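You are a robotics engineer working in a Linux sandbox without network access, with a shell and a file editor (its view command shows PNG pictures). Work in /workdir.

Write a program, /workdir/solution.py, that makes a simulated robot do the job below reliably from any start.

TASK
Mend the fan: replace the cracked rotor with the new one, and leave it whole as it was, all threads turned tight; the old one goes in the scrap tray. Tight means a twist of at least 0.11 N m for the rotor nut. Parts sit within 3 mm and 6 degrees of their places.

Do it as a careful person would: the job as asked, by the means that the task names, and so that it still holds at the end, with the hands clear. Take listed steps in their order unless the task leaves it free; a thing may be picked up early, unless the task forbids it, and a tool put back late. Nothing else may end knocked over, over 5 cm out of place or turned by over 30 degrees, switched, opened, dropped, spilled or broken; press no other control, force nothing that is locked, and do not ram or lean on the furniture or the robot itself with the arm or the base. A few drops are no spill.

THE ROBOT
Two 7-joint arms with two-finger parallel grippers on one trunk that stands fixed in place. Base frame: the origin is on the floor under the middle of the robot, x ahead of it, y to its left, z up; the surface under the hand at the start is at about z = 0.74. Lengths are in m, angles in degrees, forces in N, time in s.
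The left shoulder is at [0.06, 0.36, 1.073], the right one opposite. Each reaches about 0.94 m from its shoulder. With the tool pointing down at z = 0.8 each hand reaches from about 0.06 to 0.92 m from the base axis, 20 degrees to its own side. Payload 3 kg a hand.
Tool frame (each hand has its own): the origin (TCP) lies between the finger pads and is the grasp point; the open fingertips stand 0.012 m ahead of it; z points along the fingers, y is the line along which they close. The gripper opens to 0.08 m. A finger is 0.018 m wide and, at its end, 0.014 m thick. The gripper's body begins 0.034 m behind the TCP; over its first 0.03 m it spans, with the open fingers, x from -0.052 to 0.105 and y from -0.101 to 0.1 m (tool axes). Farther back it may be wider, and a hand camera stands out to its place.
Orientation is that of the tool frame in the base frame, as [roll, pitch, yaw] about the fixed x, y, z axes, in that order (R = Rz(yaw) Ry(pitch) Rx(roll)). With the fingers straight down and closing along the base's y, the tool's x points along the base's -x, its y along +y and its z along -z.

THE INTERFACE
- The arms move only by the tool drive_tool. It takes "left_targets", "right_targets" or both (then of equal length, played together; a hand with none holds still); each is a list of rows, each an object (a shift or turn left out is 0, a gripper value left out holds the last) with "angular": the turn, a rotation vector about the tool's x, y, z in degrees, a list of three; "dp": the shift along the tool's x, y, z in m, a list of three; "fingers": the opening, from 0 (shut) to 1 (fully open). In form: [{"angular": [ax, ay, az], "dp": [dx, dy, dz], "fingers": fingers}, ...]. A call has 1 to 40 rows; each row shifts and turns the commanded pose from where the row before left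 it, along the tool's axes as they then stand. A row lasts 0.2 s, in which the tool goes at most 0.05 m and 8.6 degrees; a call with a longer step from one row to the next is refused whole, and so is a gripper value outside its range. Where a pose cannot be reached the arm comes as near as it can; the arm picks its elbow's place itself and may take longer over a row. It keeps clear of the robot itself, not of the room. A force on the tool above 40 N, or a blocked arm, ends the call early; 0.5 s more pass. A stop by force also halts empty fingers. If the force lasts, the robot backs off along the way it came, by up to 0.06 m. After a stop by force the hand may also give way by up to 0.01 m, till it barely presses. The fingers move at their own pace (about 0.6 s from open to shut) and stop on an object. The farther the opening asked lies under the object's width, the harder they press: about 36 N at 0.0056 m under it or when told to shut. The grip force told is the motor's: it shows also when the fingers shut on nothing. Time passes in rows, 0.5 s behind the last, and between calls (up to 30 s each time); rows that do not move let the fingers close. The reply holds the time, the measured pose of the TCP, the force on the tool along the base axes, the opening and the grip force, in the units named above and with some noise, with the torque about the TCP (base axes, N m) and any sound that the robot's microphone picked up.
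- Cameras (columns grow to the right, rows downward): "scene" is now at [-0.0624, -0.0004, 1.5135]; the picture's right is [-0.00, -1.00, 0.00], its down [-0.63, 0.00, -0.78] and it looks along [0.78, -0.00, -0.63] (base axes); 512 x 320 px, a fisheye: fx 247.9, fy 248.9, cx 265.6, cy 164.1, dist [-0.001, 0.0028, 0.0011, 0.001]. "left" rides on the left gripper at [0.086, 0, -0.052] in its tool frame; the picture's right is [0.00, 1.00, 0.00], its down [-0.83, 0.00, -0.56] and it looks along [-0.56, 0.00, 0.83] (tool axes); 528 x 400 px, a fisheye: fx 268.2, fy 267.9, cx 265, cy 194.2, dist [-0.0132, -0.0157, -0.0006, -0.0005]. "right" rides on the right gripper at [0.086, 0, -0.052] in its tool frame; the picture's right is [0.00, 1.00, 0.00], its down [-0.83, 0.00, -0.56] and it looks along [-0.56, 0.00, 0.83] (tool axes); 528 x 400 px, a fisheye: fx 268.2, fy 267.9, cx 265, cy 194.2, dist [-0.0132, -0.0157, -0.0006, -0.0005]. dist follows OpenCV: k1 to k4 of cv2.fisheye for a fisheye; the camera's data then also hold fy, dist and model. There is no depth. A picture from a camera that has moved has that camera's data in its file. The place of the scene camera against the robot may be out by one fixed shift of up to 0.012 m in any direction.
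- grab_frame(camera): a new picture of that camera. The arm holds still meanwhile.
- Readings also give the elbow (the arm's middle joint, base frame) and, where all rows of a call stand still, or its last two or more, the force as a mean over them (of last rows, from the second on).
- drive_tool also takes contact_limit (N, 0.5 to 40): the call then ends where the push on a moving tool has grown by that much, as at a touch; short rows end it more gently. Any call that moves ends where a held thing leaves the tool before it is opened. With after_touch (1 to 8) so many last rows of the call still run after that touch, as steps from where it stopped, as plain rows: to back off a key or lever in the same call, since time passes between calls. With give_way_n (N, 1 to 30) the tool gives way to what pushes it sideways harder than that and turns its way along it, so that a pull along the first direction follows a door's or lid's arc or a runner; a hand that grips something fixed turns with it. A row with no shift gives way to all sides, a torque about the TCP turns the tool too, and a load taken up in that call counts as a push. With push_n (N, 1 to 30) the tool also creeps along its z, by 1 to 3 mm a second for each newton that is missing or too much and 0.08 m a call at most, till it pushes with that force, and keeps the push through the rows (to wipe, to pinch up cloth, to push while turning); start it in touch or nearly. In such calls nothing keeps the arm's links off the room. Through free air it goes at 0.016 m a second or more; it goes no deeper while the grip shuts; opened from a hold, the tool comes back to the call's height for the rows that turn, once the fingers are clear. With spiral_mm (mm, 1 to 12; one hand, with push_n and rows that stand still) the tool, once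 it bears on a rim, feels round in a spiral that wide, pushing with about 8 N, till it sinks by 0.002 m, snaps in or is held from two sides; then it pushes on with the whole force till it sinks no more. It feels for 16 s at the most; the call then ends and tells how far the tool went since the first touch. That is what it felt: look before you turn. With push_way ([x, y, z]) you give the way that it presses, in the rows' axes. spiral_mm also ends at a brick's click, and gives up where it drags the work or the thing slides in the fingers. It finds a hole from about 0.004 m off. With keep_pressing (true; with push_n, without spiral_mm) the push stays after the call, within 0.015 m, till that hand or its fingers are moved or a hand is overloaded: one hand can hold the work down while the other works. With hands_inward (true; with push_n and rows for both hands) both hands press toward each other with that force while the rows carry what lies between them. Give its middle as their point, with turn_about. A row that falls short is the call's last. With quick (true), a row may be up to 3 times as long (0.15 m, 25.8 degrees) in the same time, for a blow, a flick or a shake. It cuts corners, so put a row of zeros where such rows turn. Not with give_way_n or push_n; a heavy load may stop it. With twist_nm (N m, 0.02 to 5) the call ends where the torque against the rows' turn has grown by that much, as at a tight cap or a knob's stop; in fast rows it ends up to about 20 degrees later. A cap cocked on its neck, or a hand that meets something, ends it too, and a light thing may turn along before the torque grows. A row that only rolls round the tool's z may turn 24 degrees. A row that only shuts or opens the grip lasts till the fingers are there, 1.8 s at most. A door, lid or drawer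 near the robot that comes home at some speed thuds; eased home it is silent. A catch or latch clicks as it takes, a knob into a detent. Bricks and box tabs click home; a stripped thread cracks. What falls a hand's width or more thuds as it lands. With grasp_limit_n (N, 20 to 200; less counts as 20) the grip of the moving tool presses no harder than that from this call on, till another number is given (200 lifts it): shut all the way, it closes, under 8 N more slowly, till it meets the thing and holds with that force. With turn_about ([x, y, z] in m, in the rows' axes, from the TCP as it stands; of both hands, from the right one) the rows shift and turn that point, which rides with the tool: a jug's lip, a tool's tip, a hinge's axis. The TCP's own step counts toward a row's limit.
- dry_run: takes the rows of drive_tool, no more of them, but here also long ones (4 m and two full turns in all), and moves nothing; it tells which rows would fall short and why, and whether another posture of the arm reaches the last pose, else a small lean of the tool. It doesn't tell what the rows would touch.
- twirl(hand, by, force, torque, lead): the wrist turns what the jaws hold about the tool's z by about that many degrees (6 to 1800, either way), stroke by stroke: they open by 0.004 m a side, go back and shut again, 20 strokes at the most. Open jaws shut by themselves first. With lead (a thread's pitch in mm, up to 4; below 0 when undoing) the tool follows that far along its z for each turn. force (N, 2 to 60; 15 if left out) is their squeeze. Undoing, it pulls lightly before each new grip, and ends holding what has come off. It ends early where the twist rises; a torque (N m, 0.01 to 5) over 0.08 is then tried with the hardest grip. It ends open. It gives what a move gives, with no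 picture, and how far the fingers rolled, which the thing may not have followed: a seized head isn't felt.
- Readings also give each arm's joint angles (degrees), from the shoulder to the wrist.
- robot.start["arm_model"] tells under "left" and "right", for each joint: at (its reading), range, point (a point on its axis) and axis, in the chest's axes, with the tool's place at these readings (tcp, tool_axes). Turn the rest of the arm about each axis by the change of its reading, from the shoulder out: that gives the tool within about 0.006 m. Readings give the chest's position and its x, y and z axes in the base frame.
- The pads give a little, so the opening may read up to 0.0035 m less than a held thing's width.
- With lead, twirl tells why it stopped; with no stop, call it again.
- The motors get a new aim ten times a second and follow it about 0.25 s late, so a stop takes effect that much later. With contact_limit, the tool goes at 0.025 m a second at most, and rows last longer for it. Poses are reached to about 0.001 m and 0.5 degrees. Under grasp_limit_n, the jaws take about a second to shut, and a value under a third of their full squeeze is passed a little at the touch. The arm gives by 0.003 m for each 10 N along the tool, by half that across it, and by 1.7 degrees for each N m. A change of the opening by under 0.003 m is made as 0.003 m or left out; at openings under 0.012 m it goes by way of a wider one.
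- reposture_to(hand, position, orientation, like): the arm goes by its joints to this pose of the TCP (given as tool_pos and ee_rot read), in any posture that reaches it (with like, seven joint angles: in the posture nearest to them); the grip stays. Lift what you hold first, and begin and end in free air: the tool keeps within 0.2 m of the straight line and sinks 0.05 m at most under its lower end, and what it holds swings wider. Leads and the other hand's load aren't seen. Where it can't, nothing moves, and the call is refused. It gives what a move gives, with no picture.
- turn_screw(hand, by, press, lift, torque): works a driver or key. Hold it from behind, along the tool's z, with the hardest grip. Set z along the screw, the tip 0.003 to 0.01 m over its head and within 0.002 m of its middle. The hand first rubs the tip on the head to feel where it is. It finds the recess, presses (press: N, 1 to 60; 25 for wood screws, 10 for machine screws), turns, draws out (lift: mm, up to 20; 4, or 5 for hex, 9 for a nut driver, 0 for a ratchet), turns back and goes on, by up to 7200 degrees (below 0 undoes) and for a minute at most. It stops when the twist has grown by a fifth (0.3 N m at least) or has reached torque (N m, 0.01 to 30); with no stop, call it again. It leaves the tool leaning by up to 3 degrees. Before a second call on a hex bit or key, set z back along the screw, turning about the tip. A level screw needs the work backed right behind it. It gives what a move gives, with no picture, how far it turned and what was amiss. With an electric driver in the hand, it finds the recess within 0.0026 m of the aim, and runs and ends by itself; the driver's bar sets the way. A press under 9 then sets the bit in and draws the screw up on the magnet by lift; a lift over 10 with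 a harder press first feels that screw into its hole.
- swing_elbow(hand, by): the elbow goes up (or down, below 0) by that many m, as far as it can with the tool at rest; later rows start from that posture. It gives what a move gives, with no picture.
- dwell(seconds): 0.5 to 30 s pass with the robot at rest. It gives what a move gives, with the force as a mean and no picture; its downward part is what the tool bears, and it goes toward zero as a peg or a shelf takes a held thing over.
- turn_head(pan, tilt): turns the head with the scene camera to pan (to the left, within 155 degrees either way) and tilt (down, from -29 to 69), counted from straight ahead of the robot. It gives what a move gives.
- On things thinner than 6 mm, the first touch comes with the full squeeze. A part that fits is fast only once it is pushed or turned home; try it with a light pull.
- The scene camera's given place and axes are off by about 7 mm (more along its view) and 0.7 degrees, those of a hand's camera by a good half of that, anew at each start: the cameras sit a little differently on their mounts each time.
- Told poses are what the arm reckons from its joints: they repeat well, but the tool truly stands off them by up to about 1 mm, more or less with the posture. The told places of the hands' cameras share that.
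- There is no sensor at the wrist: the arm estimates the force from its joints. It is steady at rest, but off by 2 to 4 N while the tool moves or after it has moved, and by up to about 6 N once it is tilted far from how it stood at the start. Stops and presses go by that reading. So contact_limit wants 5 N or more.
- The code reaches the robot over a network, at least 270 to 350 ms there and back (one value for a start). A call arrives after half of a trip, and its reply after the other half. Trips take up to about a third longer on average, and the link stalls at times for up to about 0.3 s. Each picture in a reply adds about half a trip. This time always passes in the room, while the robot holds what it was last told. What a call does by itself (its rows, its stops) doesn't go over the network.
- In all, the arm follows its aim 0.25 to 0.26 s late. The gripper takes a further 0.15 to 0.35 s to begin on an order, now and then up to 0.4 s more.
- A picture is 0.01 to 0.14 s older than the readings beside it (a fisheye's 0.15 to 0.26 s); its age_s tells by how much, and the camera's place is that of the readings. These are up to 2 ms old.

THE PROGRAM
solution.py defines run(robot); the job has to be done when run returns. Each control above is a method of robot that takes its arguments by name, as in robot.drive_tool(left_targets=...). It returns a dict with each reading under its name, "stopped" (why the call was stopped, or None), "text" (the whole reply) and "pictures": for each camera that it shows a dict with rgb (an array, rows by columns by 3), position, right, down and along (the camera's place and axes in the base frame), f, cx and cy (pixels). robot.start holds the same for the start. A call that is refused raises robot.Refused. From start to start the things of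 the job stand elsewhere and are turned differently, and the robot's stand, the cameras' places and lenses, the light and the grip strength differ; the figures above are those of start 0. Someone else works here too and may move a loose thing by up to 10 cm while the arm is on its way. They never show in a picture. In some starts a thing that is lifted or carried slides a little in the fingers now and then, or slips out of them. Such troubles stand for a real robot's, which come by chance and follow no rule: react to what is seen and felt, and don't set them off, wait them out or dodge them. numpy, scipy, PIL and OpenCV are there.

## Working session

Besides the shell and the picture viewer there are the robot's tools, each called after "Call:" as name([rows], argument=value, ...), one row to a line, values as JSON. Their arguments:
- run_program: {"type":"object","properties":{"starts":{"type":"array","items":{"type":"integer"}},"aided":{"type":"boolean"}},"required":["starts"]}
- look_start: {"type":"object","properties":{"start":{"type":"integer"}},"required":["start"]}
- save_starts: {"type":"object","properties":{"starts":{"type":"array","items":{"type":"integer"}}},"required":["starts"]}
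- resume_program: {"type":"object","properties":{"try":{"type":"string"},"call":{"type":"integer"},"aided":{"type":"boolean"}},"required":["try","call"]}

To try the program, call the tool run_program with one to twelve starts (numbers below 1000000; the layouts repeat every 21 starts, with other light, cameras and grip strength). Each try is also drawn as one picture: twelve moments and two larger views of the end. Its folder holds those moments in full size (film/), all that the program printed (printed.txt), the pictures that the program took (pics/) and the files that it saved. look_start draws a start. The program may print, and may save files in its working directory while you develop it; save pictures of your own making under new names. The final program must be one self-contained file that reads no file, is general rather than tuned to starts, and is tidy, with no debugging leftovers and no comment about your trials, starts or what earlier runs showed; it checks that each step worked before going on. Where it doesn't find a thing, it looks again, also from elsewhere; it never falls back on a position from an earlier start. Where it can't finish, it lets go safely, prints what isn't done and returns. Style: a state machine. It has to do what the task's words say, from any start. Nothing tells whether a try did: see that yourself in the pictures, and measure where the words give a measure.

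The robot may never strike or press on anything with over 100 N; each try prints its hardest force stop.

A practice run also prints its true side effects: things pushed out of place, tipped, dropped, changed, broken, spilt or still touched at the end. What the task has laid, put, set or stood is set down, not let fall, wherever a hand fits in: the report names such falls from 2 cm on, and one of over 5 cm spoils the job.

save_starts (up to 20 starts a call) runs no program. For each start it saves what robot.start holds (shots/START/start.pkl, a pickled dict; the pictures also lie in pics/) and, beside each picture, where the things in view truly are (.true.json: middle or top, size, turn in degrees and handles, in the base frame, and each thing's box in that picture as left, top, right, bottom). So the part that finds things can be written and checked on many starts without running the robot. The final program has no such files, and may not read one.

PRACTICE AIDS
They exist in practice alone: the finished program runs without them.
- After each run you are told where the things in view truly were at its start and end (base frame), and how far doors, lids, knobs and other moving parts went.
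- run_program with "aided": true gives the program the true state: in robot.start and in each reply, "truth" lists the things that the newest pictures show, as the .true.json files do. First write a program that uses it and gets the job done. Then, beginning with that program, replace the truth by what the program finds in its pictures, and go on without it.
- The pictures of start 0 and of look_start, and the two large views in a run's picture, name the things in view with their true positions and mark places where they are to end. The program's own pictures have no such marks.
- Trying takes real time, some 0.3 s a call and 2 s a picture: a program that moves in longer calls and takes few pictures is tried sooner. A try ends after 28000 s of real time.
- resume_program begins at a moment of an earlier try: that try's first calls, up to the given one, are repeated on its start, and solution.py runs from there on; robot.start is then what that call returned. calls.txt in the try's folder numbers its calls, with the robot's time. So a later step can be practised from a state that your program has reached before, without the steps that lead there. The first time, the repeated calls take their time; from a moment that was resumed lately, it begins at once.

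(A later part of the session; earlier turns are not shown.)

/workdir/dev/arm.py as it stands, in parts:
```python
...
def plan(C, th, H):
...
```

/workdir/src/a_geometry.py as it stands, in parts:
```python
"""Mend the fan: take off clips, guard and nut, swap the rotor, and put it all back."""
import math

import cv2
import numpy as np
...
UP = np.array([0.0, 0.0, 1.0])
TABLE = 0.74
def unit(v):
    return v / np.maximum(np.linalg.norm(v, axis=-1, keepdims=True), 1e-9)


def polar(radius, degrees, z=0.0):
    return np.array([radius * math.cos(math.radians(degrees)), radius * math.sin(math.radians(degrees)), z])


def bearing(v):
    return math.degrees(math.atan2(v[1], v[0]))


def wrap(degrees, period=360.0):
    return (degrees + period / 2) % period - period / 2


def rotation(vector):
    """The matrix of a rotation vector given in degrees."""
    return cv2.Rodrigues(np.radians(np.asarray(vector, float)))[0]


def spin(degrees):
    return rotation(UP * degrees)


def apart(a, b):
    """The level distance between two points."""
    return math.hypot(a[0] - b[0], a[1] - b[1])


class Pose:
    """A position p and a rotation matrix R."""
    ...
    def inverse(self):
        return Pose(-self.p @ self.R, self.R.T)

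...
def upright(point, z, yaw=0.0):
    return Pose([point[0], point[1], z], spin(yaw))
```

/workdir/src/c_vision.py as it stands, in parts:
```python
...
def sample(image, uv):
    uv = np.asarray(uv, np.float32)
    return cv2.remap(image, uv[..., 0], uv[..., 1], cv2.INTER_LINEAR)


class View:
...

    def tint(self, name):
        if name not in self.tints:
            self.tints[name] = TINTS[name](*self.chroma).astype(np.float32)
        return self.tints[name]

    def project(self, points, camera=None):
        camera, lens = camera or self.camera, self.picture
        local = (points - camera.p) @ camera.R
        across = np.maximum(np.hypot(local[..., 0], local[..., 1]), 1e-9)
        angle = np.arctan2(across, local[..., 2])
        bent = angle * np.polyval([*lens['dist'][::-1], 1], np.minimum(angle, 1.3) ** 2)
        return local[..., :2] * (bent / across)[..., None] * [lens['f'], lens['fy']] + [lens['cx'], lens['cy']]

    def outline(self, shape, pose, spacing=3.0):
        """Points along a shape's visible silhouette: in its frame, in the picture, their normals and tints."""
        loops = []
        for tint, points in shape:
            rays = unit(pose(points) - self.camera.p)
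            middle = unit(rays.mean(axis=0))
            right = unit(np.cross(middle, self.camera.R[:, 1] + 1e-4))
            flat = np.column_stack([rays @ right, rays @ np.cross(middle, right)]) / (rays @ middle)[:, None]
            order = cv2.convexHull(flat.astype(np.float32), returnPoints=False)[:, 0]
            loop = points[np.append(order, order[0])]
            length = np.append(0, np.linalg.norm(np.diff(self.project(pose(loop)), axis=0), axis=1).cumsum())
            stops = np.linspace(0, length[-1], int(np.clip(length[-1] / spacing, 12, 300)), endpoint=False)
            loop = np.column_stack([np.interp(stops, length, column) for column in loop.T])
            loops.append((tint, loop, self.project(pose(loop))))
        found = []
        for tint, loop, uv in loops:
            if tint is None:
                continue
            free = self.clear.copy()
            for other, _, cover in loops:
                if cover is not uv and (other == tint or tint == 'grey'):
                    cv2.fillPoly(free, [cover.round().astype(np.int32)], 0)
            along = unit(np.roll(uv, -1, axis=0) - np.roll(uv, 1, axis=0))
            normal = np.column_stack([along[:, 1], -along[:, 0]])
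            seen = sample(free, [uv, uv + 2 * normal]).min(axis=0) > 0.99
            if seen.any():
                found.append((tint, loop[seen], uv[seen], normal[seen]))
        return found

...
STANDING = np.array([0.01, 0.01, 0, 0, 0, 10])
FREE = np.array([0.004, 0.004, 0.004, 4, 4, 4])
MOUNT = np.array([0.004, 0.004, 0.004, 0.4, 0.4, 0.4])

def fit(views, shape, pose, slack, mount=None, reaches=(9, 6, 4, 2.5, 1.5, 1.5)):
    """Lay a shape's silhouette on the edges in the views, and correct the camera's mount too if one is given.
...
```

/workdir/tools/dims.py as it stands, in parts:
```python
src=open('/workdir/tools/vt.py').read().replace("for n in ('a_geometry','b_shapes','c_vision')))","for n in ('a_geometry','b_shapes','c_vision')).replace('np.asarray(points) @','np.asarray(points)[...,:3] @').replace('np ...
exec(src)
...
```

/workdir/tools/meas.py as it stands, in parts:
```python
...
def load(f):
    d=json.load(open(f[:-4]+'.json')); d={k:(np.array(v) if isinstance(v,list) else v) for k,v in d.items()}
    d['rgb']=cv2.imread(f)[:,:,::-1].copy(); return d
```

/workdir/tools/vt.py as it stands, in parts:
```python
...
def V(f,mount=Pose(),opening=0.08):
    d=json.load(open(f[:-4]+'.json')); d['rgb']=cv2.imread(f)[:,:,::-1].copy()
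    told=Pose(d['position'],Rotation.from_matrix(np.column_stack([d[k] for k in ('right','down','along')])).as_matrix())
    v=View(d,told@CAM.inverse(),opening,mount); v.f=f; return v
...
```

View /workdir/view/a.png

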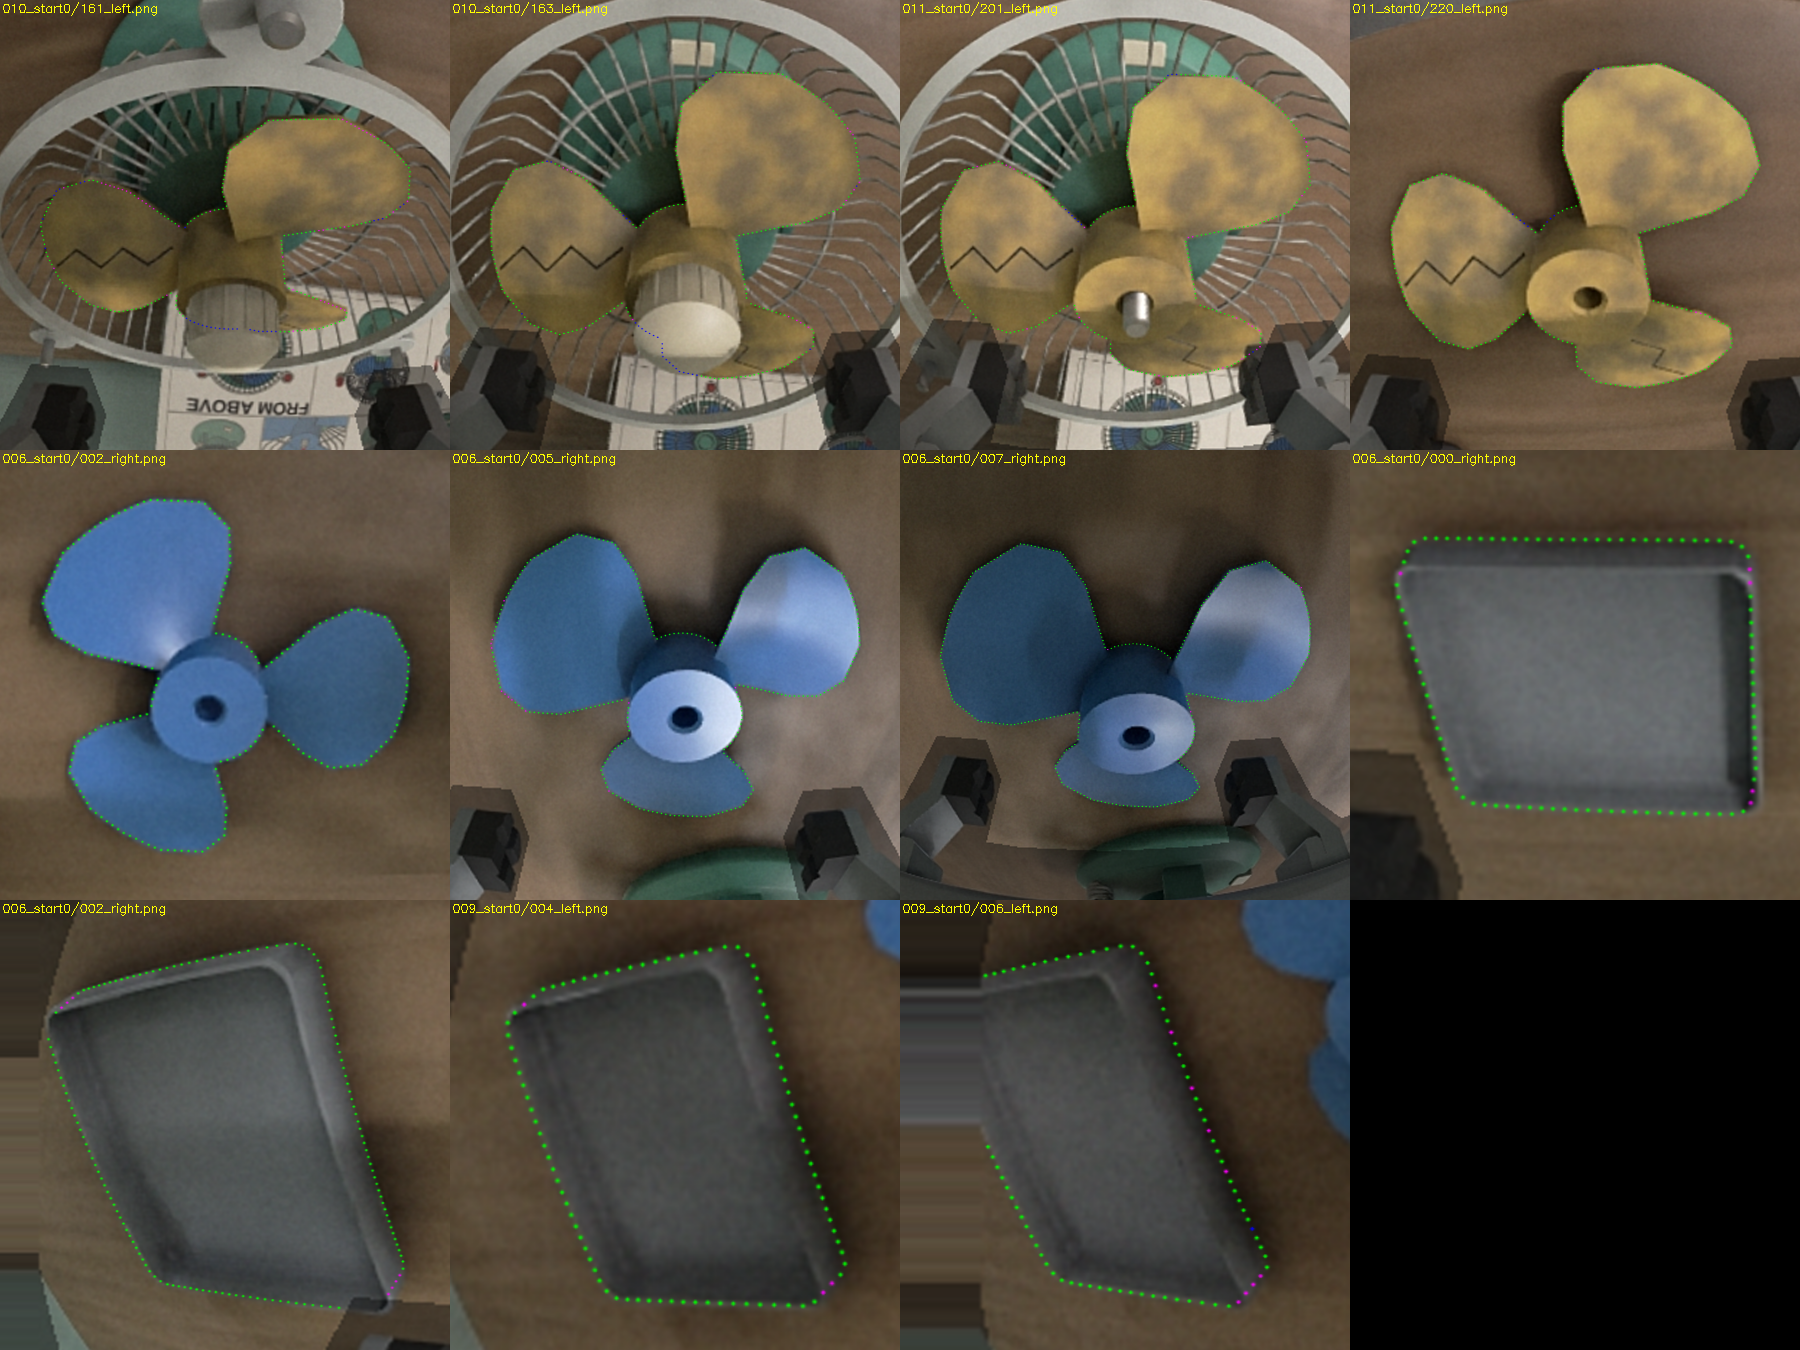

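```bash
cd /workdir && cut -c1-420 runs/013_start0/printed.txt; grep -v TRUTH runs/012_start0/printed.txt | cut -c1-330 | head -32; grep '!' runs/011_start0/printed.txt | cut -c1-300 | tail -4
```

```text
   ! 790.7 ['fingers rolled: 781.0', 'strokes: 7', 'stopped: the twist at the wrist rose to the torque asked for']
   trim [0.4 0.1 0.5] [ 0.2 -0.   0.2]
   TRUTH [('rotor nut', [0.739, 0.089, 0.891], -91.0, 0), (' desk fan', [0.729, 0.09, 0.816], -95.0, 0)]
free cw [(112.7, -0.09), (111.2, 0.01), (109.7, 0.03), (108.2, 0.01), (106.7, 0.01), (105.3, -0.03)]
free ccw [(106.3, 0.02), (107.8, -0.01), (109.7, -0.21), (110.9, -0.23), (112.2, -0.17), (114.1, -0.11)]
   ! 826.2 ['fingers rolled: 2.0', 'strokes: 2', 'stopped: the twist at the wrist rose to the torque asked for']
twirl 0.16 t 826.2 [0.7398 0.0891 0.8952] [179.9, -0.2, 111.3] F [-1.3  0.2 -1.3] Mz 0.02 o 0.045 g 0.1 
   TRUTH [('rotor nut', [0.739, 0.089, 0.891], -90.0, 0), (' desk fan', [0.729, 0.09, 0.816], -95.0, 0)]
   ! 840.4 ['fingers rolled: 2.0', 'strokes: 2', 'stopped: the twist at the wrist rose to the torque asked for']
twirl 0.25 t 840.4 [0.7397 0.088  0.8954] [-180.0, -0.1, 98.3] F [ 1.4 -0.3 -0.4] Mz -0.04 o 0.045 g 0.1 
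   TRUTH [('rotor nut', [0.739, 0.089, 0.891], -93.0, 0), (' desk fan', [0.729, 0.09, 0.816], -95.0, 0)]
   ! 857.6 ['fingers rolled: 40.0', 'strokes: 2']
twirl 0.35 t 857.6 [0.7386 0.0887 0.895 ] [180.0, -0.4, 48.7] F [-0.7 -0.1 -1.1] Mz -0.02 o 0.045 g 0.1 
   TRUTH [('rotor nut', [0.74, 0.09, 0.891], -98.0, 0), (' desk fan', [0.73, 0.092, 0.816], -99.0, 0)]
held cw [(48.5, 0.43), (47.3, 0.49), (46.5, 0.52), (45.2, 0.4), (44.4, 0.49), (43.4, 0.47), (42.4, 0.45), (41.0, 0.42), (40.2, 0.39), (39.3, 0.33)]
   TRUTH [('rotor nut', [0.74, 0.09, 0.891], -98.0, 0), (' desk fan', [0.73, 0.092, 0.816], -100.0, 0)]
held ccw [(39.5, -0.13), (41.2, -0.19), (42.6, -0.18), (44.3, -0.05), (45.5, -0.06), (47.4, -0.18), (48.7, -0.29), (50.3, -0.18), (51.6, -0.18), (53.1, -0.25), (54.6, -0.22), (56.2, -0.16), (57.8, 0.0), (59.2, 0.01)]
   TRUTH [('rotor nut', [0.74, 0.09, 0.891], -77.0, 0), (' desk fan', [0.73, 0.092, 0.816], -100.0, 0)]
held cw [(58.3, 0.12), (56.7, 0.09), (55.1, 0.05), (53.6, 0.04), (52.0, 0.09), (50.7, 0.1), (49.2, 0.19), (47.8, 0.11), (46.3, 0.14), (44.9, 0.22), (43.5, 0.19), (41.9, 0.22), (40.3, 0.08), (39.0, 0.08), (37.7, 0.41), (36.2, 0.4), (34.6, 0.44), (33.0, 0.33), (31.5, 0.16), (30.0, 0.19)]
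   TRUTH [('rotor nut', [0.74, 0.09, 0.891], -98.0, 0), (' desk fan', [0.73, 0.092, 0.816], -100.0, 0)]
   trim [-0.1 -1.   0. ] [-0.1 -0.1 -0.1]
   trim [-0.4  0.1  0. ] [-0.1  0.1 -0.1]
off t 582.3 [0.7399 0.0918 0.9249] [-179.9, -0.1, 174.9] F [-0.5  1.7 -0.6] Mz -0.01 o 0.0371 g 35.9 
rotor t 584.8 [0.7393 0.0909 0.9188] [-179.8, -0.1, 174.9] F [-0.7 -4.1 -1.9] Mz -0.13 o 0.0371 g 35.7 
off t 587.1 [0.7393 0.0906 0.9242] [-179.9, -0.1, 174.9] F [ 0.4 -0.7 -0.8] Mz -0.12 o 0.0371 g 36.0 
rotor t 591.3 [0.7391 0.0895 0.9053] [-179.7, 0.0, 174.9] F [-0.5 -3.2 -1.4] Mz 0.02 o 0.0371 g 35.8 
off t 594.1 [0.739  0.0892 0.9242] [179.8, -0.1, 174.9] F [-0.7  0.4 -2.5] Mz -0.1 o 0.0371 g 35.6 
rotor t 601.5 [0.7393 0.0888 0.8807] [179.9, 0.0, 174.9] F [ 0.5 -0.5  1. ] Mz -0.29 o 0.0371 g 35.7 
   trim [ 0.3  0.1 -0.5] [-0.3 -0.   0. ]
   trim [0.1 0.5 0.2] [ 0.2  0.3 -0.1]
nut t 631.5 [0.7389 0.0888 0.904 ] [179.9, 0.1, -120.1] F [-2.6 -0.3 -1.1] Mz 0.03 o 0.0288 g 35.9 
   ! 651.8 ['fingers rolled: 360.0', 'strokes: 3']
twirl t 651.8 [0.7399 0.0896 0.9026] [-180.0, -0.1, 60.4] F [-1.7  0.2 -1.2] Mz -0.02 o 0.045 g 0.1 [3.4, 46.0, 24.9, 79.1, -20.8, 59.4, -87.4]
   ! 718.5 ['fingers rolled: 1010.0', 'strokes: 7']
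twirl t 718.5 [0.7396 0.0897 0.8984] [-179.4, -0.5, -50.9] F [-0.4  0.9 -2.1] Mz 0.09 o 0.045 g 0.0 [-6.0, 50.4, 38.7, 79.3, -33.6, 61.2, -192.4]
   ! 790.7 ['fingers rolled: 781.0', 'strokes: 7', 'stopped: the twist at the wrist rose to the torque asked for']
twirl t 790.7 [0.7398 0.0891 0.8938] [179.0, 0.3, 113.7] F [-1.8  0.4 -2.5] Mz -0.07 o 0.0446 g 0.0 [13.6, 43.8, 10.9, 80.8, -9.8, 55.4, -39.4]
{'stopped': 'the twist at the wrist rose to the torque asked for', 'clock': 790.7, 'head pan, tilt': [-0.2, 38.7], 'fingers rolled': 781.0, 'strokes': 7, 'pictures': {}}
   trim [0.4 0.5 0.2] [0.3 0.  0.1]
   trim [ 0.6  0.1 -0.3] [-0.  -0.   0.3]
guard t 819.2 [0.7397 0.0879 0.9404] [179.6, 0.0, -179.7] F [-0.1 -0.8  0.1] Mz 0.02 o 0.041 g 36.1 
   trim [0.7 0.2 0.6] [-0.1  0.  -0.2]
   trim [0.2643 0.6187 0.1   ] [-0.1  0.  -0.2]
off t 844.7 [0.6407 0.0964 0.9148] [-179.9, 0.0, 179.8] F [-0.7 -0.8 -0.3] Mz -0.02 o 0.0148 g 36.2 
clip t 847.5 [0.6414 0.0962 0.91  ] [-179.9, 0.0, 179.8] F [-0.8  0.6 -0.5] Mz -0.05 o 0.0148 g 35.9 
off t 849.7 [0.641  0.0953 0.9148] [-179.9, 0.0, 179.8] F [ 0.7  0.5 -3.7] Mz 0.07 o 0.0148 g 36.1 
clip t 851.9 [0.6406 0.0951 0.9101] [-179.9, 0.0, 179.8] F [ 1.2 -0.5 -0.2] Mz -0.11 o 0.0148 g 35.4 
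off t 854.3 [0.6407 0.0941 0.9147] [-179.9, 0.0, 179.8] F [ 0.4 -1.2 -0.6] Mz -0.16 o 0.0148 g 35.5 
clip t 857.0 [0.641 0.094 0.91 ] [-179.9, 0.0, 179.8] F [ 0.   0.8 -1. ] Mz -0.08 o 0.0148 g 35.9 
off t 859.2 [0.6409 0.0941 0.9147] [-179.9, 0.0, 179.8] F [ 0.7 -0.3 -1. ] Mz -0.21 o 0.0148 g 36.1 
clip t 862.0 [0.6409 0.0937 0.9099] [-179.9, 0.0, 179.8] F [-0.7 -0.5 -0.7] Mz -0.06 o 0.0148 g 36.2 
press t 863.9 [0.6405 0.0937 0.91  ] [-179.9, 0.0, 179.8] F [-0.3 -0.1  1.7] Mz -0.04 o 0.0148 g 36.4 
   ! 402.8 ['fingers rolled: -360.0', 'strokes: 3']
   ! 437.5 ['fingers rolled: -360.0', 'strokes: 3']
   ! 472.0 ['fingers rolled: -360.0', 'strokes: 3']
   ! 490.6 ['fingers rolled: -210.0', 'strokes: 2', 'stopped: it has come off its thread and is still held']
```

```bash
cd /workdir && cp src/b_shapes.py dev/b_shapes_param.py && cat > src/b_shapes.py <<'E'
# ---------------------------------------------------------------- the parts

def ring(radius, z, count=36):
    return np.array([polar(radius, a, z) for a in np.linspace(0, 360, count, endpoint=False)])


def lathe(*profile, count=36):
    """Points of a round body with the given (radius, height) profile."""
    return np.vstack([ring(radius, z, count) for radius, z in profile])


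def square(half, z, corner=0.0):
    """Points round a square with rounded corners."""
    side = [(half, y, z) for y in np.linspace(corner - half, half - corner, 7)]
    side.append(polar((half - corner) * 2 ** 0.5 + corner, 45, z))
    return np.vstack([np.array(side) @ spin(a).T for a in (0, 90, 180, 270)])


def threefold(points):
    return [np.asarray(points) @ spin(a).T for a in (0, 120, 240)]


@dataclass(eq=False)
class Kind:
    """What is known of a kind of thing, in a frame at the middle of its underside."""
    shape: list           # convex pieces (tint, points); a piece with no tint only hides grey ones
    marks: list           # (tint, level points, weight): where that tint is, or is not, seen from above
    bulk: list            # columns (x, y, radius, top) that a hand keeps clear of
    period: float = 0.0   # the turn after which it looks the same; 0 if round
    grip: float = 0.0     # the height of the TCP in an upright grip
    width: float = 0.0    # the opening that holds it

    @property
    def radius(self):
        return max(math.hypot(x, y) + radius for x, y, radius, _ in self.bulk)


ROTOR_SEAT, GUARD_SEAT, NUT_SEAT, CLIP_SEAT, SHAFT_TOP, STUD_TOP = 0.112, 0.137, 0.140, 0.141, 0.151, 0.155
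THREAD_PITCH_MM = 1.25
STUDS = [polar(0.0988, a) for a in (180, 60, -60)]
FINGER = [(0.0135, -0.001, 0.015), (-0.012, -0.001, 0.017), (-0.034, 0.008, 0.036)]
BLADE = np.array([(16.5, -10, 3.6), (35.4, -27.7, 2.4), (47, -33.7, 3), (59.2, -31, 4.7), (69.3, -16.1, 7.3),
                  (71.1, 0, 9.7), (69.3, 16.1, 12), (59.2, 31, 14.5), (47, 33.7, 16), (35.4, 27.7, 16.3),
                  (17.3, 10.2, 15.1)]) / 1000


def rim(low, high):
    """The grey ring, with its three lugs, where the guard meets the fan."""
    return ([('grey', lathe((0.088, low), (0.088, high), count=120))]
            + [('grey', lathe((0.0119, low + 0.0005), (0.0119, high)) + stud) for stud in STUDS])


def lug_marks(z):
    return [('grey', np.vstack([ring(0.008, z, 6) + stud for stud in STUDS]), 0.5), ('grey', ring(0.102, z, 18), -0.5)]


def lug_bulk(top):
    return [(stud[0], stud[1], 0.012, top) for stud in STUDS]


def dome(z):
    return [('green', lathe((0.0209, z + 0.0332), (0.0209, z + 0.045), (0.019, z + 0.047))),
            (None, lathe((0.08, z + 0.006), (0.081, z + 0.024), (0.068, z + 0.032)))]


def knob_marks(z):
    return [('green', ring(0.012, z + 0.043, 8), 0.6), ('green', ring(0.04, z + 0.043, 12), -0.6)]


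def rotor(tint):
    blades = np.vstack(threefold([(x, y, 0.01) for x, y in ((0.035, 0), (0.063, 0), (0.05, 0.024), (0.05, -0.024))]))
    around = np.vstack([ring(0.085, 0.01, 12), *threefold([polar(r, 60, 0.01) for r in (0.04, 0.05, 0.06, 0.07)])])
    return Kind([(tint, points) for points in [lathe((0.019, 0), (0.019, 0.028)), *threefold(BLADE)]],
                [(tint, blades, 1), (tint, around, -1)], [(0, 0, 0.072, 0.016), (0, 0, 0.019, 0.028)],
                period=120, grip=0.029, width=0.037)


OLD_ROTOR, NEW_ROTOR = rotor('ochre'), rotor('blue')
CLIP = Kind([('red', lathe((0.0079, 0), (0.0079, 0.016), (0.0063, 0.0177)))],
            [('red', ring(0.004, 0.009, 6), 1), ('red', ring(0.022, 0.009, 12), -1)],
            [(0, 0, 0.008, 0.018)], grip=0.014, width=0.015)
NUT = Kind([('cream', lathe((0.0152, 0), (0.0152, 0.0156), (0.012, 0.0192), (0.006, 0.022)))],
           [('cream', ring(0.009, 0.014, 8), 1), ('cream', ring(0.03, 0.014, 12), -1)],
           [(0, 0, 0.015, 0.022)], grip=0.0155, width=0.029)
GUARD = Kind(rim(0, 0.004) + dome(0), knob_marks(0) + lug_marks(0.004),
             [(0, 0, 0.085, 0.034), (0, 0, 0.021, 0.047), *lug_bulk(0.004)], period=120, grip=0.0485, width=0.041)
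TRAY = Kind([('grey', np.vstack([square(0.083, 0, 0.011), square(0.083, 0.025, 0.011)]))],
            [('grey', square(0.072, 0.012), 1), ('grey', square(0.1, 0.012), -1)], [(0, 0, 0.112, 0.025)], period=90)
OPEN_FAN = Kind(rim(0.131, GUARD_SEAT),
                [('grey', ring(0.085, 0.136), 0.7), ('grey', ring(0.094, 0.136), -0.5), *lug_marks(0.136)],
                [(0, 0, 0.088, GUARD_SEAT), (0, 0, 0.019, 0.162), *lug_bulk(STUD_TOP)], period=120)
SHUT_FAN = Kind(rim(0.131, CLIP_SEAT) + dome(GUARD_SEAT),
                [*knob_marks(GUARD_SEAT), *lug_marks(CLIP_SEAT), ('red', np.array(STUDS) + UP * 0.15, 0.6)],
                [(0, 0, 0.088, CLIP_SEAT), (0, 0, 0.082, 0.169), (0, 0, 0.05, 0.172), (0, 0, 0.021, 0.184),
                 *lug_bulk(0.16)], period=120)


E
python3 - <<'E'
import re
s=open('/workdir/src/a_geometry.py').read().replace("import math\n\n","import copy\nimport itertools\nimport math\nfrom dataclasses import dataclass\nfrom enum import Enum\n\n")
open('/workdir/src/a_geometry.py','w').write(s)
s=open('/workdir/src/c_vision.py').read()
s=s.replace('''    def tint(self, name):''','''    def in_tool_frame(self):
        view = copy.copy(self)
        view.camera = self.tool.inverse() @ self.camera
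        return view

    def tint(self, name):''')
s=s.replace('''    def outline(self''','''    def from_above(self, tint, cells, z):
        """A tint as it lies on a level grid at height z, and where that grid is seen."""
        uv = self.project(cells + UP * z)
        seen = sample(self.clear, uv)
        return sample(self.tint(tint), uv) * seen, seen

    def outline(self''')
s=s.replace("FREE = np.array([0.004, 0.004, 0.004, 4, 4, 4])","FREE = np.array([0.004, 0.004, 0.004, 4, 4, 4])\nHELD = np.array([0.003, 0.0005, 0.003, 1, 4, 4])")
s+='''def grid(middle, radius, cell):
    steps = np.arange(-round(radius / cell), round(radius / cell) + 1) * cell
    x, y = np.meshgrid(middle[0] + steps, middle[1] + steps, indexing='ij')
    return np.stack([x, y, np.zeros_like(x)], axis=-1)


def guesses(view, kind, near, radius, z, cell=0.003):
    """The likeliest upright poses at height z within radius of a point, going by the kind's marks."""
    margin = math.ceil(0.15 / cell)
    cells = grid(near, radius + margin * cell, cell)
    inner = cells[margin:-margin, margin:-margin]
    size = len(inner)
    yaws = np.arange(0, kind.period or 1, 6)
    score = np.zeros((len(yaws), size, size), np.float32)
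    for tint, points, weight in kind.marks:
        image, seen = view.from_above(tint, cells, z + points[0, 2])
        image = (image + 0.4 * (1 - seen)) * (weight / len(points))
        for layer, yaw in zip(score, yaws):
            for i, j, _ in (points @ spin(yaw).T / cell).round().astype(int) + margin:
                layer += image[i:i + size, j:j + size]
    best = score.max(axis=0)
    for _ in range(5):
        i, j = np.unravel_index(best.argmax(), best.shape)
        if best[i, j] < 0.25:
            return
        yield upright(inner[i, j], z, yaws[score[:, i, j].argmax()])
        best[np.linalg.norm(inner - inner[i, j], axis=-1) < 0.02] = 0


def find(view, kind, near, radius, z):
    """Poses at which things of a kind stand upright at height z, within radius of a point; the nearest first."""
    found = []
    for guess in guesses(view, kind, near, radius, z):
        pose, match, _ = fit([view], kind.shape, guess, STANDING)
        if match > 0.5:
            found.append((apart(pose.p, near) - 0.1 * match, pose))
    return [pose for _, pose in sorted(found, key=lambda entry: entry[0])]


'''
open('/workdir/src/c_vision.py','w').write(s)
E
sed -i "s/for n in ('a_geometry','b_shapes','c_vision')).replace('np.asarray/for n in ('a_geometry','..\/dev\/b_shapes_param','c_vision')).replace('np.asarray/" tools/dims.py
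cat > tools/t5.py <<'E'
exec(open('/workdir/tools/vt.py').read())
t0=time.time()
for s in range(40):
  out=[]
  for cam,kinds in (('left',[(SHUT_FAN,'rotor nut')]),('right',[(NEW_ROTOR,'new rotor'),(TRAY,'scrap tray')])):
    v=V(f'shots/{s}/pics/000_{cam}.png'); T=json.load(open(f'shots/{s}/pics/000_{cam}.true.json'))['things']
    for k,n in kinds:
        t=[t for t in T if t['name']==n and 'centre' in t]
        r=[fit([v],k.shape,g,STANDING)[:2] for g in guesses(v,k,(0.7,0),0.5,TABLE)]
        out.append(' '.join('%d:%.2f'%(apart(p.p,t[0]['centre'])*1000 if t else -1,q) for p,q in r).ljust(42))
  print(s,' | '.join(out))
print(time.time()-t0)
E
python3 tools/t5.py
```

```text
0 4:0.80 364:0.48 109:0.26 146:0.17 148:0.12 | 7:1.00 7:1.00 11:0.20 7:1.00 18:0.19       | 1:0.97 1:0.97 1:0.97 16:0.64 1:0.97       
1 7:0.34 168:0.06 176:0.08 4:0.57 188:0.07   | 8:1.00 8:1.00 8:1.00 18:0.16 320:0.15      | -1:0.96 -1:0.96 -1:0.96 -1:0.96 -1:0.31   
2 9:0.50 94:0.21 316:0.30 153:0.15 156:0.07  | 10:1.00 10:1.00 11:0.27 18:0.22 10:1.00    | -1:0.97 -1:0.98 -1:0.97 -1:0.97 -1:0.48   
3 2:0.74 144:0.08 312:0.45 145:0.07 132:0.20 | 10:0.94 9:1.00 10:0.94 17:0.17 2:0.27      | -1:0.78 -1:0.78 -1:0.80 -1:0.78 -1:0.14   
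4 7:0.61 154:0.06 159:0.06 104:0.20 286:0.30 | 6:0.98 6:0.98 9:0.29 30:0.22 37:0.21       | -1:0.94 -1:0.94 -1:0.96 -1:0.93 -1:0.95   
5 2:0.87 265:0.30 132:0.07 273:0.31 129:0.07 | 6:1.00 7:1.00 12:0.18 7:1.00 7:0.22        | 7:0.84 6:0.75 6:0.86 303:0.65 31:0.29     
6 14:0.32 187:0.07 192:0.08 3:0.66 187:0.12  | 6:1.00 6:1.00 11:0.21 6:1.00 32:0.14       | 3:0.71 3:0.69 3:0.64 3:0.70 540:0.37      
7 1:0.51 80:0.16 132:0.08 268:0.27 135:0.05  | 8:0.99 8:0.99 25:0.20 8:1.00 20:0.19       | -1:0.68 -1:0.57 -1:0.67 -1:0.56 -1:0.39   
8 3:0.69 134:0.07 5:0.53 90:0.28 142:0.11    | 13:1.00 13:1.00 24:0.27 13:1.00 30:0.17    | -1:0.93 -1:0.96 -1:0.92 -1:0.93 -1:0.27   
9 5:0.74 142:0.19 313:0.24 130:0.15 102:0.08 | 15:0.98 15:0.98 8:0.27 320:0.18 15:0.98    | -1:0.73 -1:0.85 -1:0.73 -1:0.73 -1:0.16   
10 5:0.84 269:0.27 120:0.19 275:0.29 106:0.26 | 9:1.00 9:1.00 14:0.23 9:1.00 23:0.17       | -1:0.87 -1:0.87 -1:0.83 -1:0.36 -1:0.24   
11 10:0.36 174:0.14 190:0.06 203:0.04 4:0.83  | 8:0.97 8:0.95 12:0.23 35:0.18 20:0.28      | -1:0.58 -1:0.58 -1:0.62 -1:0.27 -1:0.30   
12 4:0.79 273:0.32 80:0.26 143:0.11 279:0.30  | 9:1.00 9:1.00 13:0.15 25:0.15 9:1.00       | -1:0.94 -1:0.96 -1:0.95 -1:0.34 -1:0.18   
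13 8:0.68 10:0.24 167:0.14 88:0.25 170:0.07   | 2:1.00 2:1.00 12:0.30 23:0.16 50:0.16      | -1:0.90 -1:0.73 -1:0.90 -1:0.83 -1:0.45   
14 8:0.88 95:0.24 148:0.13 8:0.87 100:0.20    | 4:1.00 4:1.00 22:0.16 13:0.24 43:0.14      | 8:0.91 8:0.90 8:0.90 8:0.89 19:0.23       
15 13:0.58 201:0.06 220:0.06 195:0.10 195:0.14 | 4:1.00 16:0.20 4:1.00 13:0.18 4:1.00       | -1:0.70 -1:0.68 -1:0.71 -1:0.73 -1:0.26   
16 3:0.80 168:0.10 213:0.17 64:0.31 183:0.04  | 6:1.00 6:1.00 6:1.00 16:0.17 426:0.13      | 6:0.62 5:0.58 297:0.32 5:0.59 5:0.64      
17 3:0.83 255:0.35 137:0.05 29:0.15 116:0.13  | 8:1.00 8:1.00 14:0.19 17:0.12 37:0.18      | 1:0.81 1:0.75 1:0.85 1:0.87 22:0.17       
18 4:0.53 102:0.20 289:0.28 293:0.30 129:0.07 | 13:1.00 13:1.00 13:1.00 13:1.00 38:0.19    | 1:0.68 1:0.68 5:0.68 19:0.36 29:0.17      
19 7:0.82 118:0.32 143:0.09 148:0.06 284:0.27 | 14:0.85 14:0.84 14:0.93 10:0.17 28:0.15    | -1:0.52 -1:0.58 -1:0.60 -1:0.49 -1:0.53   
20 2:0.62 146:0.09 67:0.27 153:0.10 28:0.15   | 6:0.84 6:0.84 6:0.83 18:0.18 41:0.22       | 12:0.75 10:0.74 12:0.74 10:0.75 27:0.20   
21 5:0.85 145:0.33 137:0.08 362:0.37 344:0.36 | 10:1.00 10:1.00 20:0.25 43:0.17 53:0.19    | 4:0.97 4:0.96 4:0.96 3:0.97 31:0.16       
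22 5:0.81 285:0.29 139:0.09 347:0.17 140:0.13 | 5:1.00 5:1.00 13:0.22 7:0.31 332:0.30      | -1:0.75 -1:0.72 -1:0.46 -1:0.73 -1:0.75   
23 4:0.85 141:0.24 349:0.40 137:0.08 134:0.09 | 15:1.00 15:1.00 7:0.30 15:1.00 15:1.00     | 13:0.69 15:0.73 16:0.69 22:0.51 482:0.33  
24 4:0.78 285:0.31 141:0.12 146:0.09 304:0.34 | 7:0.99 7:0.94 7:0.96 14:0.18 19:0.19       | 5:0.71 3:0.73 6:0.62 4:0.74 22:0.30       
25 5:0.84 94:0.17 142:0.10 106:0.36 144:0.17  | 6:1.00 6:1.00 20:0.18 12:0.27 6:1.00       | 2:0.62 3:0.49 1:0.59 1:0.58 20:0.15       
26 3:0.81 269:0.26 134:0.09 140:0.07 266:0.25 | 3:1.00 3:1.00 3:1.00 19:0.15 46:0.14       | 5:0.97 5:0.97 5:0.98 12:0.65 490:0.24     
27 3:0.68 136:0.04 215:0.29 132:0.05 231:0.26 | 8:1.00 8:1.00 8:1.00 21:0.14 29:0.12       | 5:0.92 6:0.96 5:0.92 5:0.96 27:0.16       
28 6:0.58 157:0.10 6:0.52 156:0.08 162:0.09   | 10:1.00 10:1.00 10:1.00 14:0.16 28:0.19    | 7:0.72 6:0.77 6:0.81 16:0.62 23:0.21      
29 2:0.81 142:0.07 115:0.16 23:0.13 332:0.23  | 9:0.99 9:1.00 9:0.99 13:0.18 26:0.21       | 9:0.80 10:0.80 9:0.83 644:0.25 23:0.17    
30 1:0.74 88:0.30 309:0.33 143:0.11 93:0.38   | 14:1.00 14:1.00 18:0.29 14:1.00 11:0.24    | -1:0.99 -1:0.96 -1:0.98 -1:0.96 -1:0.59   
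31 5:0.63 279:0.22 93:0.10 123:0.08 259:0.19  | 10:1.00 10:1.00 15:0.21 21:0.14 11:1.00    | 6:0.83 5:0.79 5:0.75 19:0.16 31:0.21      
32 6:0.78 156:0.13 7:0.23 157:0.05 23:0.45    | 6:1.00 7:1.00 6:1.00 6:1.00 10:0.21        | -1:0.95 -1:0.91 -1:0.53 -1:0.97 -1:0.94   
33 2:0.84 101:0.17 281:0.28 136:0.05 97:0.22  | 4:1.00 4:1.00 12:0.20 23:0.17 4:1.00       | 4:0.97 4:0.97 3:0.97 31:0.36 350:0.62     
34 14:0.25 177:0.08 181:0.10 190:0.05 25:0.21 | 12:1.00 12:1.00 6:0.19 12:1.00 52:0.14     | 10:0.97 10:0.96 10:0.95 10:0.97 20:0.19   
35 3:0.46 137:0.18 340:0.37 130:0.23 19:0.11  | 5:1.00 5:1.00 5:1.00 23:0.12 11:0.17       | 3:0.92 3:0.93 12:0.69 2:0.91 639:0.26     
36 11:0.75 215:0.37 177:0.06 197:0.33 23:0.29 | 10:1.00 10:1.00 9:0.19 22:0.18 45:0.15     | 3:0.94 3:0.94 3:0.94 3:0.94 491:0.31      
37 3:0.76 162:0.10 239:0.36 62:0.30 3:0.79    | 10:1.00 9:1.00 12:0.23 24:0.17 14:0.20     | -1:0.91 -1:0.90 -1:0.91 -1:0.91 -1:0.46   
38 3:0.78 242:0.28 132:0.05 304:0.10 258:0.36 | 7:1.00 7:1.00 7:1.00 17:0.16 17:0.21       | 0:0.98 0:0.98 0:0.98 19:0.39 347:0.70     
39 1:0.76 116:0.22 297:0.25 312:0.27 122:0.21 | 7:0.99 7:0.99 16:0.19 12:0.22 36:0.15      | 2:0.94 2:0.93 2:0.93 3:0.93 340:0.62      
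17.710445880889893
```

```bash
cd /workdir && python3 - <<'E'
s=open('/workdir/src/c_vision.py').read()
s=s.replace('''        if match > 0.5:
''','''        around = view.project(pose(np.vstack([points for _, points, _ in kind.marks])))
        if match > 0.5 and sample(view.clear, [around]).mean() > 0.75:
''')
open('/workdir/src/c_vision.py','w').write(s)
E
cat > src/d_reach.py <<'E'
# ---------------------------------------------------------------- reach and clearance

SHOULDER = {'left': np.array([0.06, 0.36, 1.073]), 'right': np.array([0.06, -0.36, 1.073])}
SIGN = {'left': 1, 'right': -1}
FINGERS_DOWN = np.diag([-1.0, 1.0, -1.0])
REST = {side: Pose([0.5, 0.42 * sign, 1.04], FINGERS_DOWN) for side, sign in SIGN.items()}
FULL_SPAN = 0.709
CRUISE = TABLE + 0.24

# Balls (x, y, z, radius) in the tool frame that cover the gripper, its camera and the wrist; the fingers come last.
HAND = np.array([(0, y, z, 0.027) for y in np.linspace(-0.08, 0.08, 7) for z in (-0.056, -0.085)]
                + [(x, y, -0.122, 0.025) for x in (-0.015, 0.015) for y in (-0.07, 0.07)]
                + [(0.093, 0, -0.063, 0.021), (0.06, 0, -0.08, 0.015), (-0.032, 0, -0.062, 0.028)]
                + [(0, 0, z, 0.048) for z in (-0.13, -0.17, -0.21, -0.25)]
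                + [(0, y, -0.025, 0.018) for y in (-0.022, 0.022)])


def attitude(yaw=0.0, lean=0.0, roll=0.0):
    """Fingers down with the camera on the robot's side, then rolled, leaned forward and turned to a bearing."""
    return spin(yaw) @ rotation([0, -lean, 0]) @ spin(roll) @ FINGERS_DOWN


def outward(side, point):
    return bearing(point - SHOULDER[side])


def tip_depth(R):
    """How far the lowest corner of the fingertips lies under the TCP."""
    return np.abs(R[..., 2, :]) @ [0.009, 0.014, 0.012]


def dot(a, b):
    return (a * b).sum(axis=-1, keepdims=True)


class Posture:
    """How an arm stands, elbow up, for one tool pose or for arrays of them."""

    def __init__(self, side, p, R):
        self.side, self.p, self.R = side, p, R
        z = R[..., 2]
        flange = p - 0.207 * z
        self.forearm = unit(SHOULDER[side] - flange)
        for _ in range(3):
            offset = unit(self.forearm - dot(self.forearm, z) * z)
            self.wrist = flange + 0.088 * offset
            span = np.linalg.norm(SHOULDER[side] - self.wrist, axis=-1, keepdims=True)
            line = (SHOULDER[side] - self.wrist) / span
            rise = np.arccos(np.minimum(1, (span ** 2 + 0.3928 ** 2 - 0.3266 ** 2) / (2 * span * 0.3928))) + 0.211
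            self.forearm = line * np.cos(rise) + unit(UP - line[..., 2:] * line) * np.sin(rise)
        self.span = span[..., 0]
        self.bend = np.degrees(np.arccos(np.clip(-dot(self.forearm, z), -1, 1)))[..., 0]
        roll = np.degrees(np.arctan2(dot(offset, R[..., 1]), dot(offset, R[..., 0])))[..., 0] * SIGN[side]
        self.roll = wrap(roll + 45) - 45

    def reachable(self):
        return (self.span < FULL_SPAN) & (self.bend > 20) & (self.roll > -203) & (self.roll < 111)

    def balls(self):
        """Balls that cover the forearm and the hand; the fingers come last."""
        inward = unit(np.cross(self.forearm, self.R[..., 2])) * SIGN[self.side]
        arm = [self.wrist + self.forearm * d for d in np.arange(0, 0.3, 0.05)]
        arm += [self.wrist + self.forearm * d + inward * 0.075 for d in np.arange(0, 0.16, 0.05)]
        centres = np.concatenate([np.stack(arm, -2), self.p[..., None, :] + HAND[:, :3] @ self.R.swapaxes(-1, -2)], -2)
        radii = np.broadcast_to(np.append([0.056] * len(arm), HAND[:, 3]), centres.shape[:-1])
        return np.concatenate([centres, radii[..., None]], -1)


def postures(side, poses):
    return Posture(side, np.array([pose.p for pose in poses]), np.array([pose.R for pose in poses]))


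def gap(many, one):
    """The least room between each set of balls in `many` and the set `one`."""
    room = (cdist(many[..., :3].reshape(-1, 3), one[:, :3]) - one[:, 3]).min(axis=1)
    return (room.reshape(many.shape[:-1]) - many[..., 3]).min(axis=-1)


def clearance(balls, columns):
    """The least room between each set of balls and the table with columns (x, y, radius, top) on it."""
    x, y, z, radius = np.moveaxis(balls, -1, 0)
    room = [np.hypot(np.maximum(np.hypot(x - cx, y - cy) - r, 0), np.maximum(z - top, 0)) for cx, cy, r, top in columns]
    return (np.min([z - TABLE, *room], axis=0) - radius).min(axis=-1)


def route(side, start, roll, targets, step=0.04, swing=8.0):
    """Tool poses, a row apart, through the targets; the wrist goes the way round that its range allows."""
    poses = []
    for target in targets:
        axis = np.cross(start.R[:, 2], target.R[:, 2])
        tilt = unit(axis) * math.degrees(math.atan2(np.linalg.norm(axis), start.R[:, 2] @ target.R[:, 2]))
        twist = bearing(((rotation(tilt) @ start.R).T @ target.R)[:, 0])
        end_roll = Posture(side, target.p, target.R).roll
        if -205 < end_roll < 115:
            wanted = (roll - end_roll) * SIGN[side]
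            twist = wanted + wrap(twist - wanted)
        shift = target.p - start.p
        count = max(1, math.ceil(max(np.linalg.norm(shift) / step, math.hypot(*tilt, twist) / swing) - 0.01))
        poses += [Pose(start.p + shift * t, rotation(tilt * t) @ start.R @ spin(twist * t))
                  for t in np.arange(1, count + 1) / count]
        start, roll = target, end_roll
    return poses


def steadying_holds(centre, columns):
    """Ways for the shut right hand to bear down on the guard: the spots, from its centre, and the postures."""
    spots = np.vstack([UP * 0.184, ring(0.042, 0.171, 18), ring(0.065, 0.169, 18)])
    turns = np.array([attitude(outward('right', centre) + yaw, lean, roll) for yaw in range(-60, 61, 12)
                      for lean in (30, 40, 50, 60, 70, 78) for roll in range(-180, 180, 20)])
    spots, turns = np.repeat(spots, len(turns), axis=0), np.tile(turns, (len(spots), 1, 1))
    tips = centre + spots + UP * (tip_depth(turns) + 0.012 * turns[:, 2, 2])[:, None]
    hold = Posture('right', tips - 0.012 * turns[..., 2], turns)
    balls = hold.balls()
    good = (hold.reachable() & (hold.span < FULL_SPAN - 0.004) & (np.abs(hold.roll + 45) < 150)
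            & (clearance(balls[:, :-2], columns) > 0.008) & (clearance(balls, columns) > -0.003))
    return spots[good], Posture('right', hold.p[good], turns[good])


def plan_pull(centre, clip, columns):
    """The left hand's grip on a clip and the right hand's hold that lets it pull hardest without tipping the fan."""
    spots, holds = steadying_holds(centre, columns)
    balls = holds.balls()
    press, weight, footing = 30, 14, 0.134
    pulls = np.arange(0, 40, 0.25)
    moments = np.linalg.norm(press * spots[:, None, :2] - pulls[:, None] * (clip - centre)[:2], axis=2)
    strongest = np.minimum(0.25 * (moments < footing * (weight + press - pulls)).sum(axis=1), 29)
    plans = []
    for skew, flip, lean in itertools.product((0, -16, 16), (0, 180), (0, -6, 6, -12, 12, -18, 18)):
        R = attitude(bearing(clip - centre) + skew + flip, lean)
        grip = Posture('left', clip + UP * (CLIP.grip - 0.012 + tip_depth(R)), R)
        if grip.reachable() and len(spots) and clearance(grip.balls()[:-2], columns) > 0.004:
            room = gap(balls, grip.balls())
            merit = strongest * (room > 0.015) + 120 * np.minimum(room, 0.03) - 0.04 * abs(lean) - 0.04 * abs(skew)
            best = merit.argmax()
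            if room[best] > 0.015:
                plans.append((merit[best], Pose(grip.p, R), Pose(holds.p[best], holds.R[best])))
    if not plans:
        raise Setback('the two hands do not both reach the fan')
    return max(plans, key=lambda plan: plan[0])[1:]


def plan_approach(grip, hover, columns):
    """Stations by which the right hand gets from its rest to a pose beside the left hand with the most room."""
    left = Posture('left', grip.p, grip.R).balls()
    rest_roll = Posture('right', REST['right'].p, REST['right'].R).roll

    def room(stations):
        way = postures('right', route('right', REST['right'], rest_roll, stations, step=0.015))
        balls = way.balls()
        free = np.minimum(gap(balls, left), 0.01 + clearance(balls[:, :-2], columns))
        tips = clearance(np.column_stack([way.p, np.full(len(way.p), 0.016)])[:, None], columns)
        return -np.sum(np.exp(-np.minimum(free, 0.015 + tips) / 0.008)) - 0.02 * np.sum(~way.reachable())

    ways = [[hover + near + far, hover + near, hover]
            for near in [polar(0.05, a, z) for a in range(-180, 0, 30) for z in (0.0, 0.015, 0.035)]
            for far in [polar(0.12, a, 0.02) for a in (-150, -120, -90)]]
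    return max(ways, key=room)


E
cat > tools/t6.py <<'E'
exec(open('/workdir/tools/vt.py').read()); exec(open('/workdir/src/d_reach.py').read().replace("Pose(holds.p[best], holds.R[best])))","Pose(holds.p[best], holds.R[best]),(strongest[best],room[best],skew+flip,lean,grip.span,grip.roll,holds.span[best],holds.roll[best],*spots[best,:2])))"))
class Setback(Exception): pass
for C in [(0.71,0.1),(0.76,0.1),(0.71,0.15),(0.76,0.15),(0.71,0.2),(0.76,0.2),(0.71,0.25),(0.76,0.25)]:
    C=np.array([*C,TABLE]); cols=[(C[0]+x,C[1]+y,r,TABLE+t) for x,y,r,t in SHUT_FAN.bulk]
    for st in STUDS:
        t=time.time(); g,h,info=plan_pull(C,C+st+UP*CLIP_SEAT,cols); t1=time.time()
        w=plan_approach(g,h+UP*0.01,cols)
        way=postures('right', route('right', REST['right'], 0, w, step=0.015))
        print(C[:2],round(bearing(st)),np.array(info).round(3),'way %.3f'%gap(way.balls(),Posture('left',g.p,g.R).balls()).min(),(~way.reachable()).sum(),'%.1f %.1f'%(t1-t,time.time()-t1))
E
python3 tools/t6.py
```

```text
[0.71 0.1 ] 180 [  29.       0.023  164.      12.       0.481   13.073    0.596 -173.233   -0.05    -0.042] way 0.021 0 5.0 0.1
[0.71 0.1 ] 60 [  29.       0.031  180.      18.       0.655 -118.315    0.69   101.87     0.039    0.014] way 0.034 0 5.3 0.1
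[0.71 0.1 ] -60 [  29.       0.017  196.       0.       0.693 -197.707    0.555 -185.228   -0.011   -0.064] way 0.011 21 2.1 0.1
[0.76 0.1 ] 180 [  29.       0.021  -16.     -12.       0.526 -169.933    0.632 -168.451   -0.05    -0.042] way 0.018 0 5.0 0.1
[0.76 0.1 ] 60 [  29.       0.031  164.      12.       0.707 -127.833    0.673   79.659   -0.011    0.064] way 0.030 7 4.7 0.1
[0.76 0.1 ] -60 [  23.5      0.016  196.     -12.       0.699 -202.388    0.576 -121.578   -0.05    -0.042] way 0.013 1 0.9 0.1
[0.71 0.15] 180 [  29.       0.027  164.      12.       0.461    6.993    0.62  -170.034   -0.05    -0.042] way 0.025 0 5.0 0.1
[0.71 0.15] 60 [  29.       0.034  164.       6.       0.637 -129.87     0.654   94.122   -0.011    0.064] way 0.031 24 5.1 0.1
[0.71 0.15] -60 [  29.       0.021  196.       6.       0.693 -199.838    0.581 -188.12    -0.011   -0.064] way 0.015 21 2.4 0.1
[0.76 0.15] 180 [  29.       0.024  164.      12.       0.508    4.511    0.655 -164.777   -0.05    -0.042] way 0.022 0 4.6 0.1
[0.76 0.15] 60 [  29.       0.031  164.       6.       0.686 -129.633    0.685   81.997   -0.011    0.064] way 0.030 18 4.2 0.1
[0.76 0.15] -60 [  26.5      0.018   16.       6.       0.698  -24.079    0.607 -192.74    -0.033   -0.056] way 0.012 22 0.9 0.1
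[0.71 0.2 ] 180 [  29.       0.028  164.      12.       0.445    0.273    0.646 -161.188   -0.05    -0.042] way 0.026 0 4.0 0.1
[0.71 0.2 ] 60 [  29.       0.026  180.      18.       0.647 -125.615    0.694 -188.803    0.039    0.014] way 0.022 14 4.5 0.1
[0.71 0.2 ] -60 [  29.       0.02    16.     -12.       0.696  -22.09     0.608 -191.863   -0.011   -0.064] way 0.015 21 2.3 0.1
[0.76 0.2 ] 180 [  29.       0.027  164.      12.       0.493   -1.54     0.68  -159.961   -0.05    -0.042] way 0.026 0 3.2 0.1
[0.76 0.2 ] 60 [  27.       0.034  180.       6.       0.675 -118.118    0.689   37.101   -0.021    0.036] way 0.028 19 3.4 0.1
[0.76 0.2 ] -60 [  26.5      0.017    0.       0.       0.701  -41.857    0.633 -137.527   -0.033   -0.056] way 0.009 17 1.2 0.1
[0.71 0.25] 180 [  29.       0.028  164.      12.       0.433   -6.94     0.675 -148.51    -0.05    -0.042] way 0.026 0 3.1 0.1
[0.71 0.25] 60 [  27.       0.034  180.      12.       0.635 -126.246    0.701   28.989   -0.021    0.036] way 0.026 10 3.8 0.1
[0.71 0.25] -60 [ 29.      0.02   16.    -18.      0.7   -24.568   0.637 -16.938  -0.011  -0.064] way 0.015 17 2.2 0.1
[0.76 0.25] 180 [  29.       0.021  164.      12.       0.482   -7.966    0.702 -155.255   -0.032   -0.027] way 0.023 0 2.2 0.1
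[0.76 0.25] 60 [  25.       0.04   180.       0.       0.662 -118.132    0.705   44.171   -0.032    0.027] way 0.031 20 2.3 0.1
[0.76 0.25] -60 [ 26.5     0.029   0.     -6.      0.703 -43.051   0.665 -32.998  -0.033  -0.056] way 0.021 13 1.2 0.1
```

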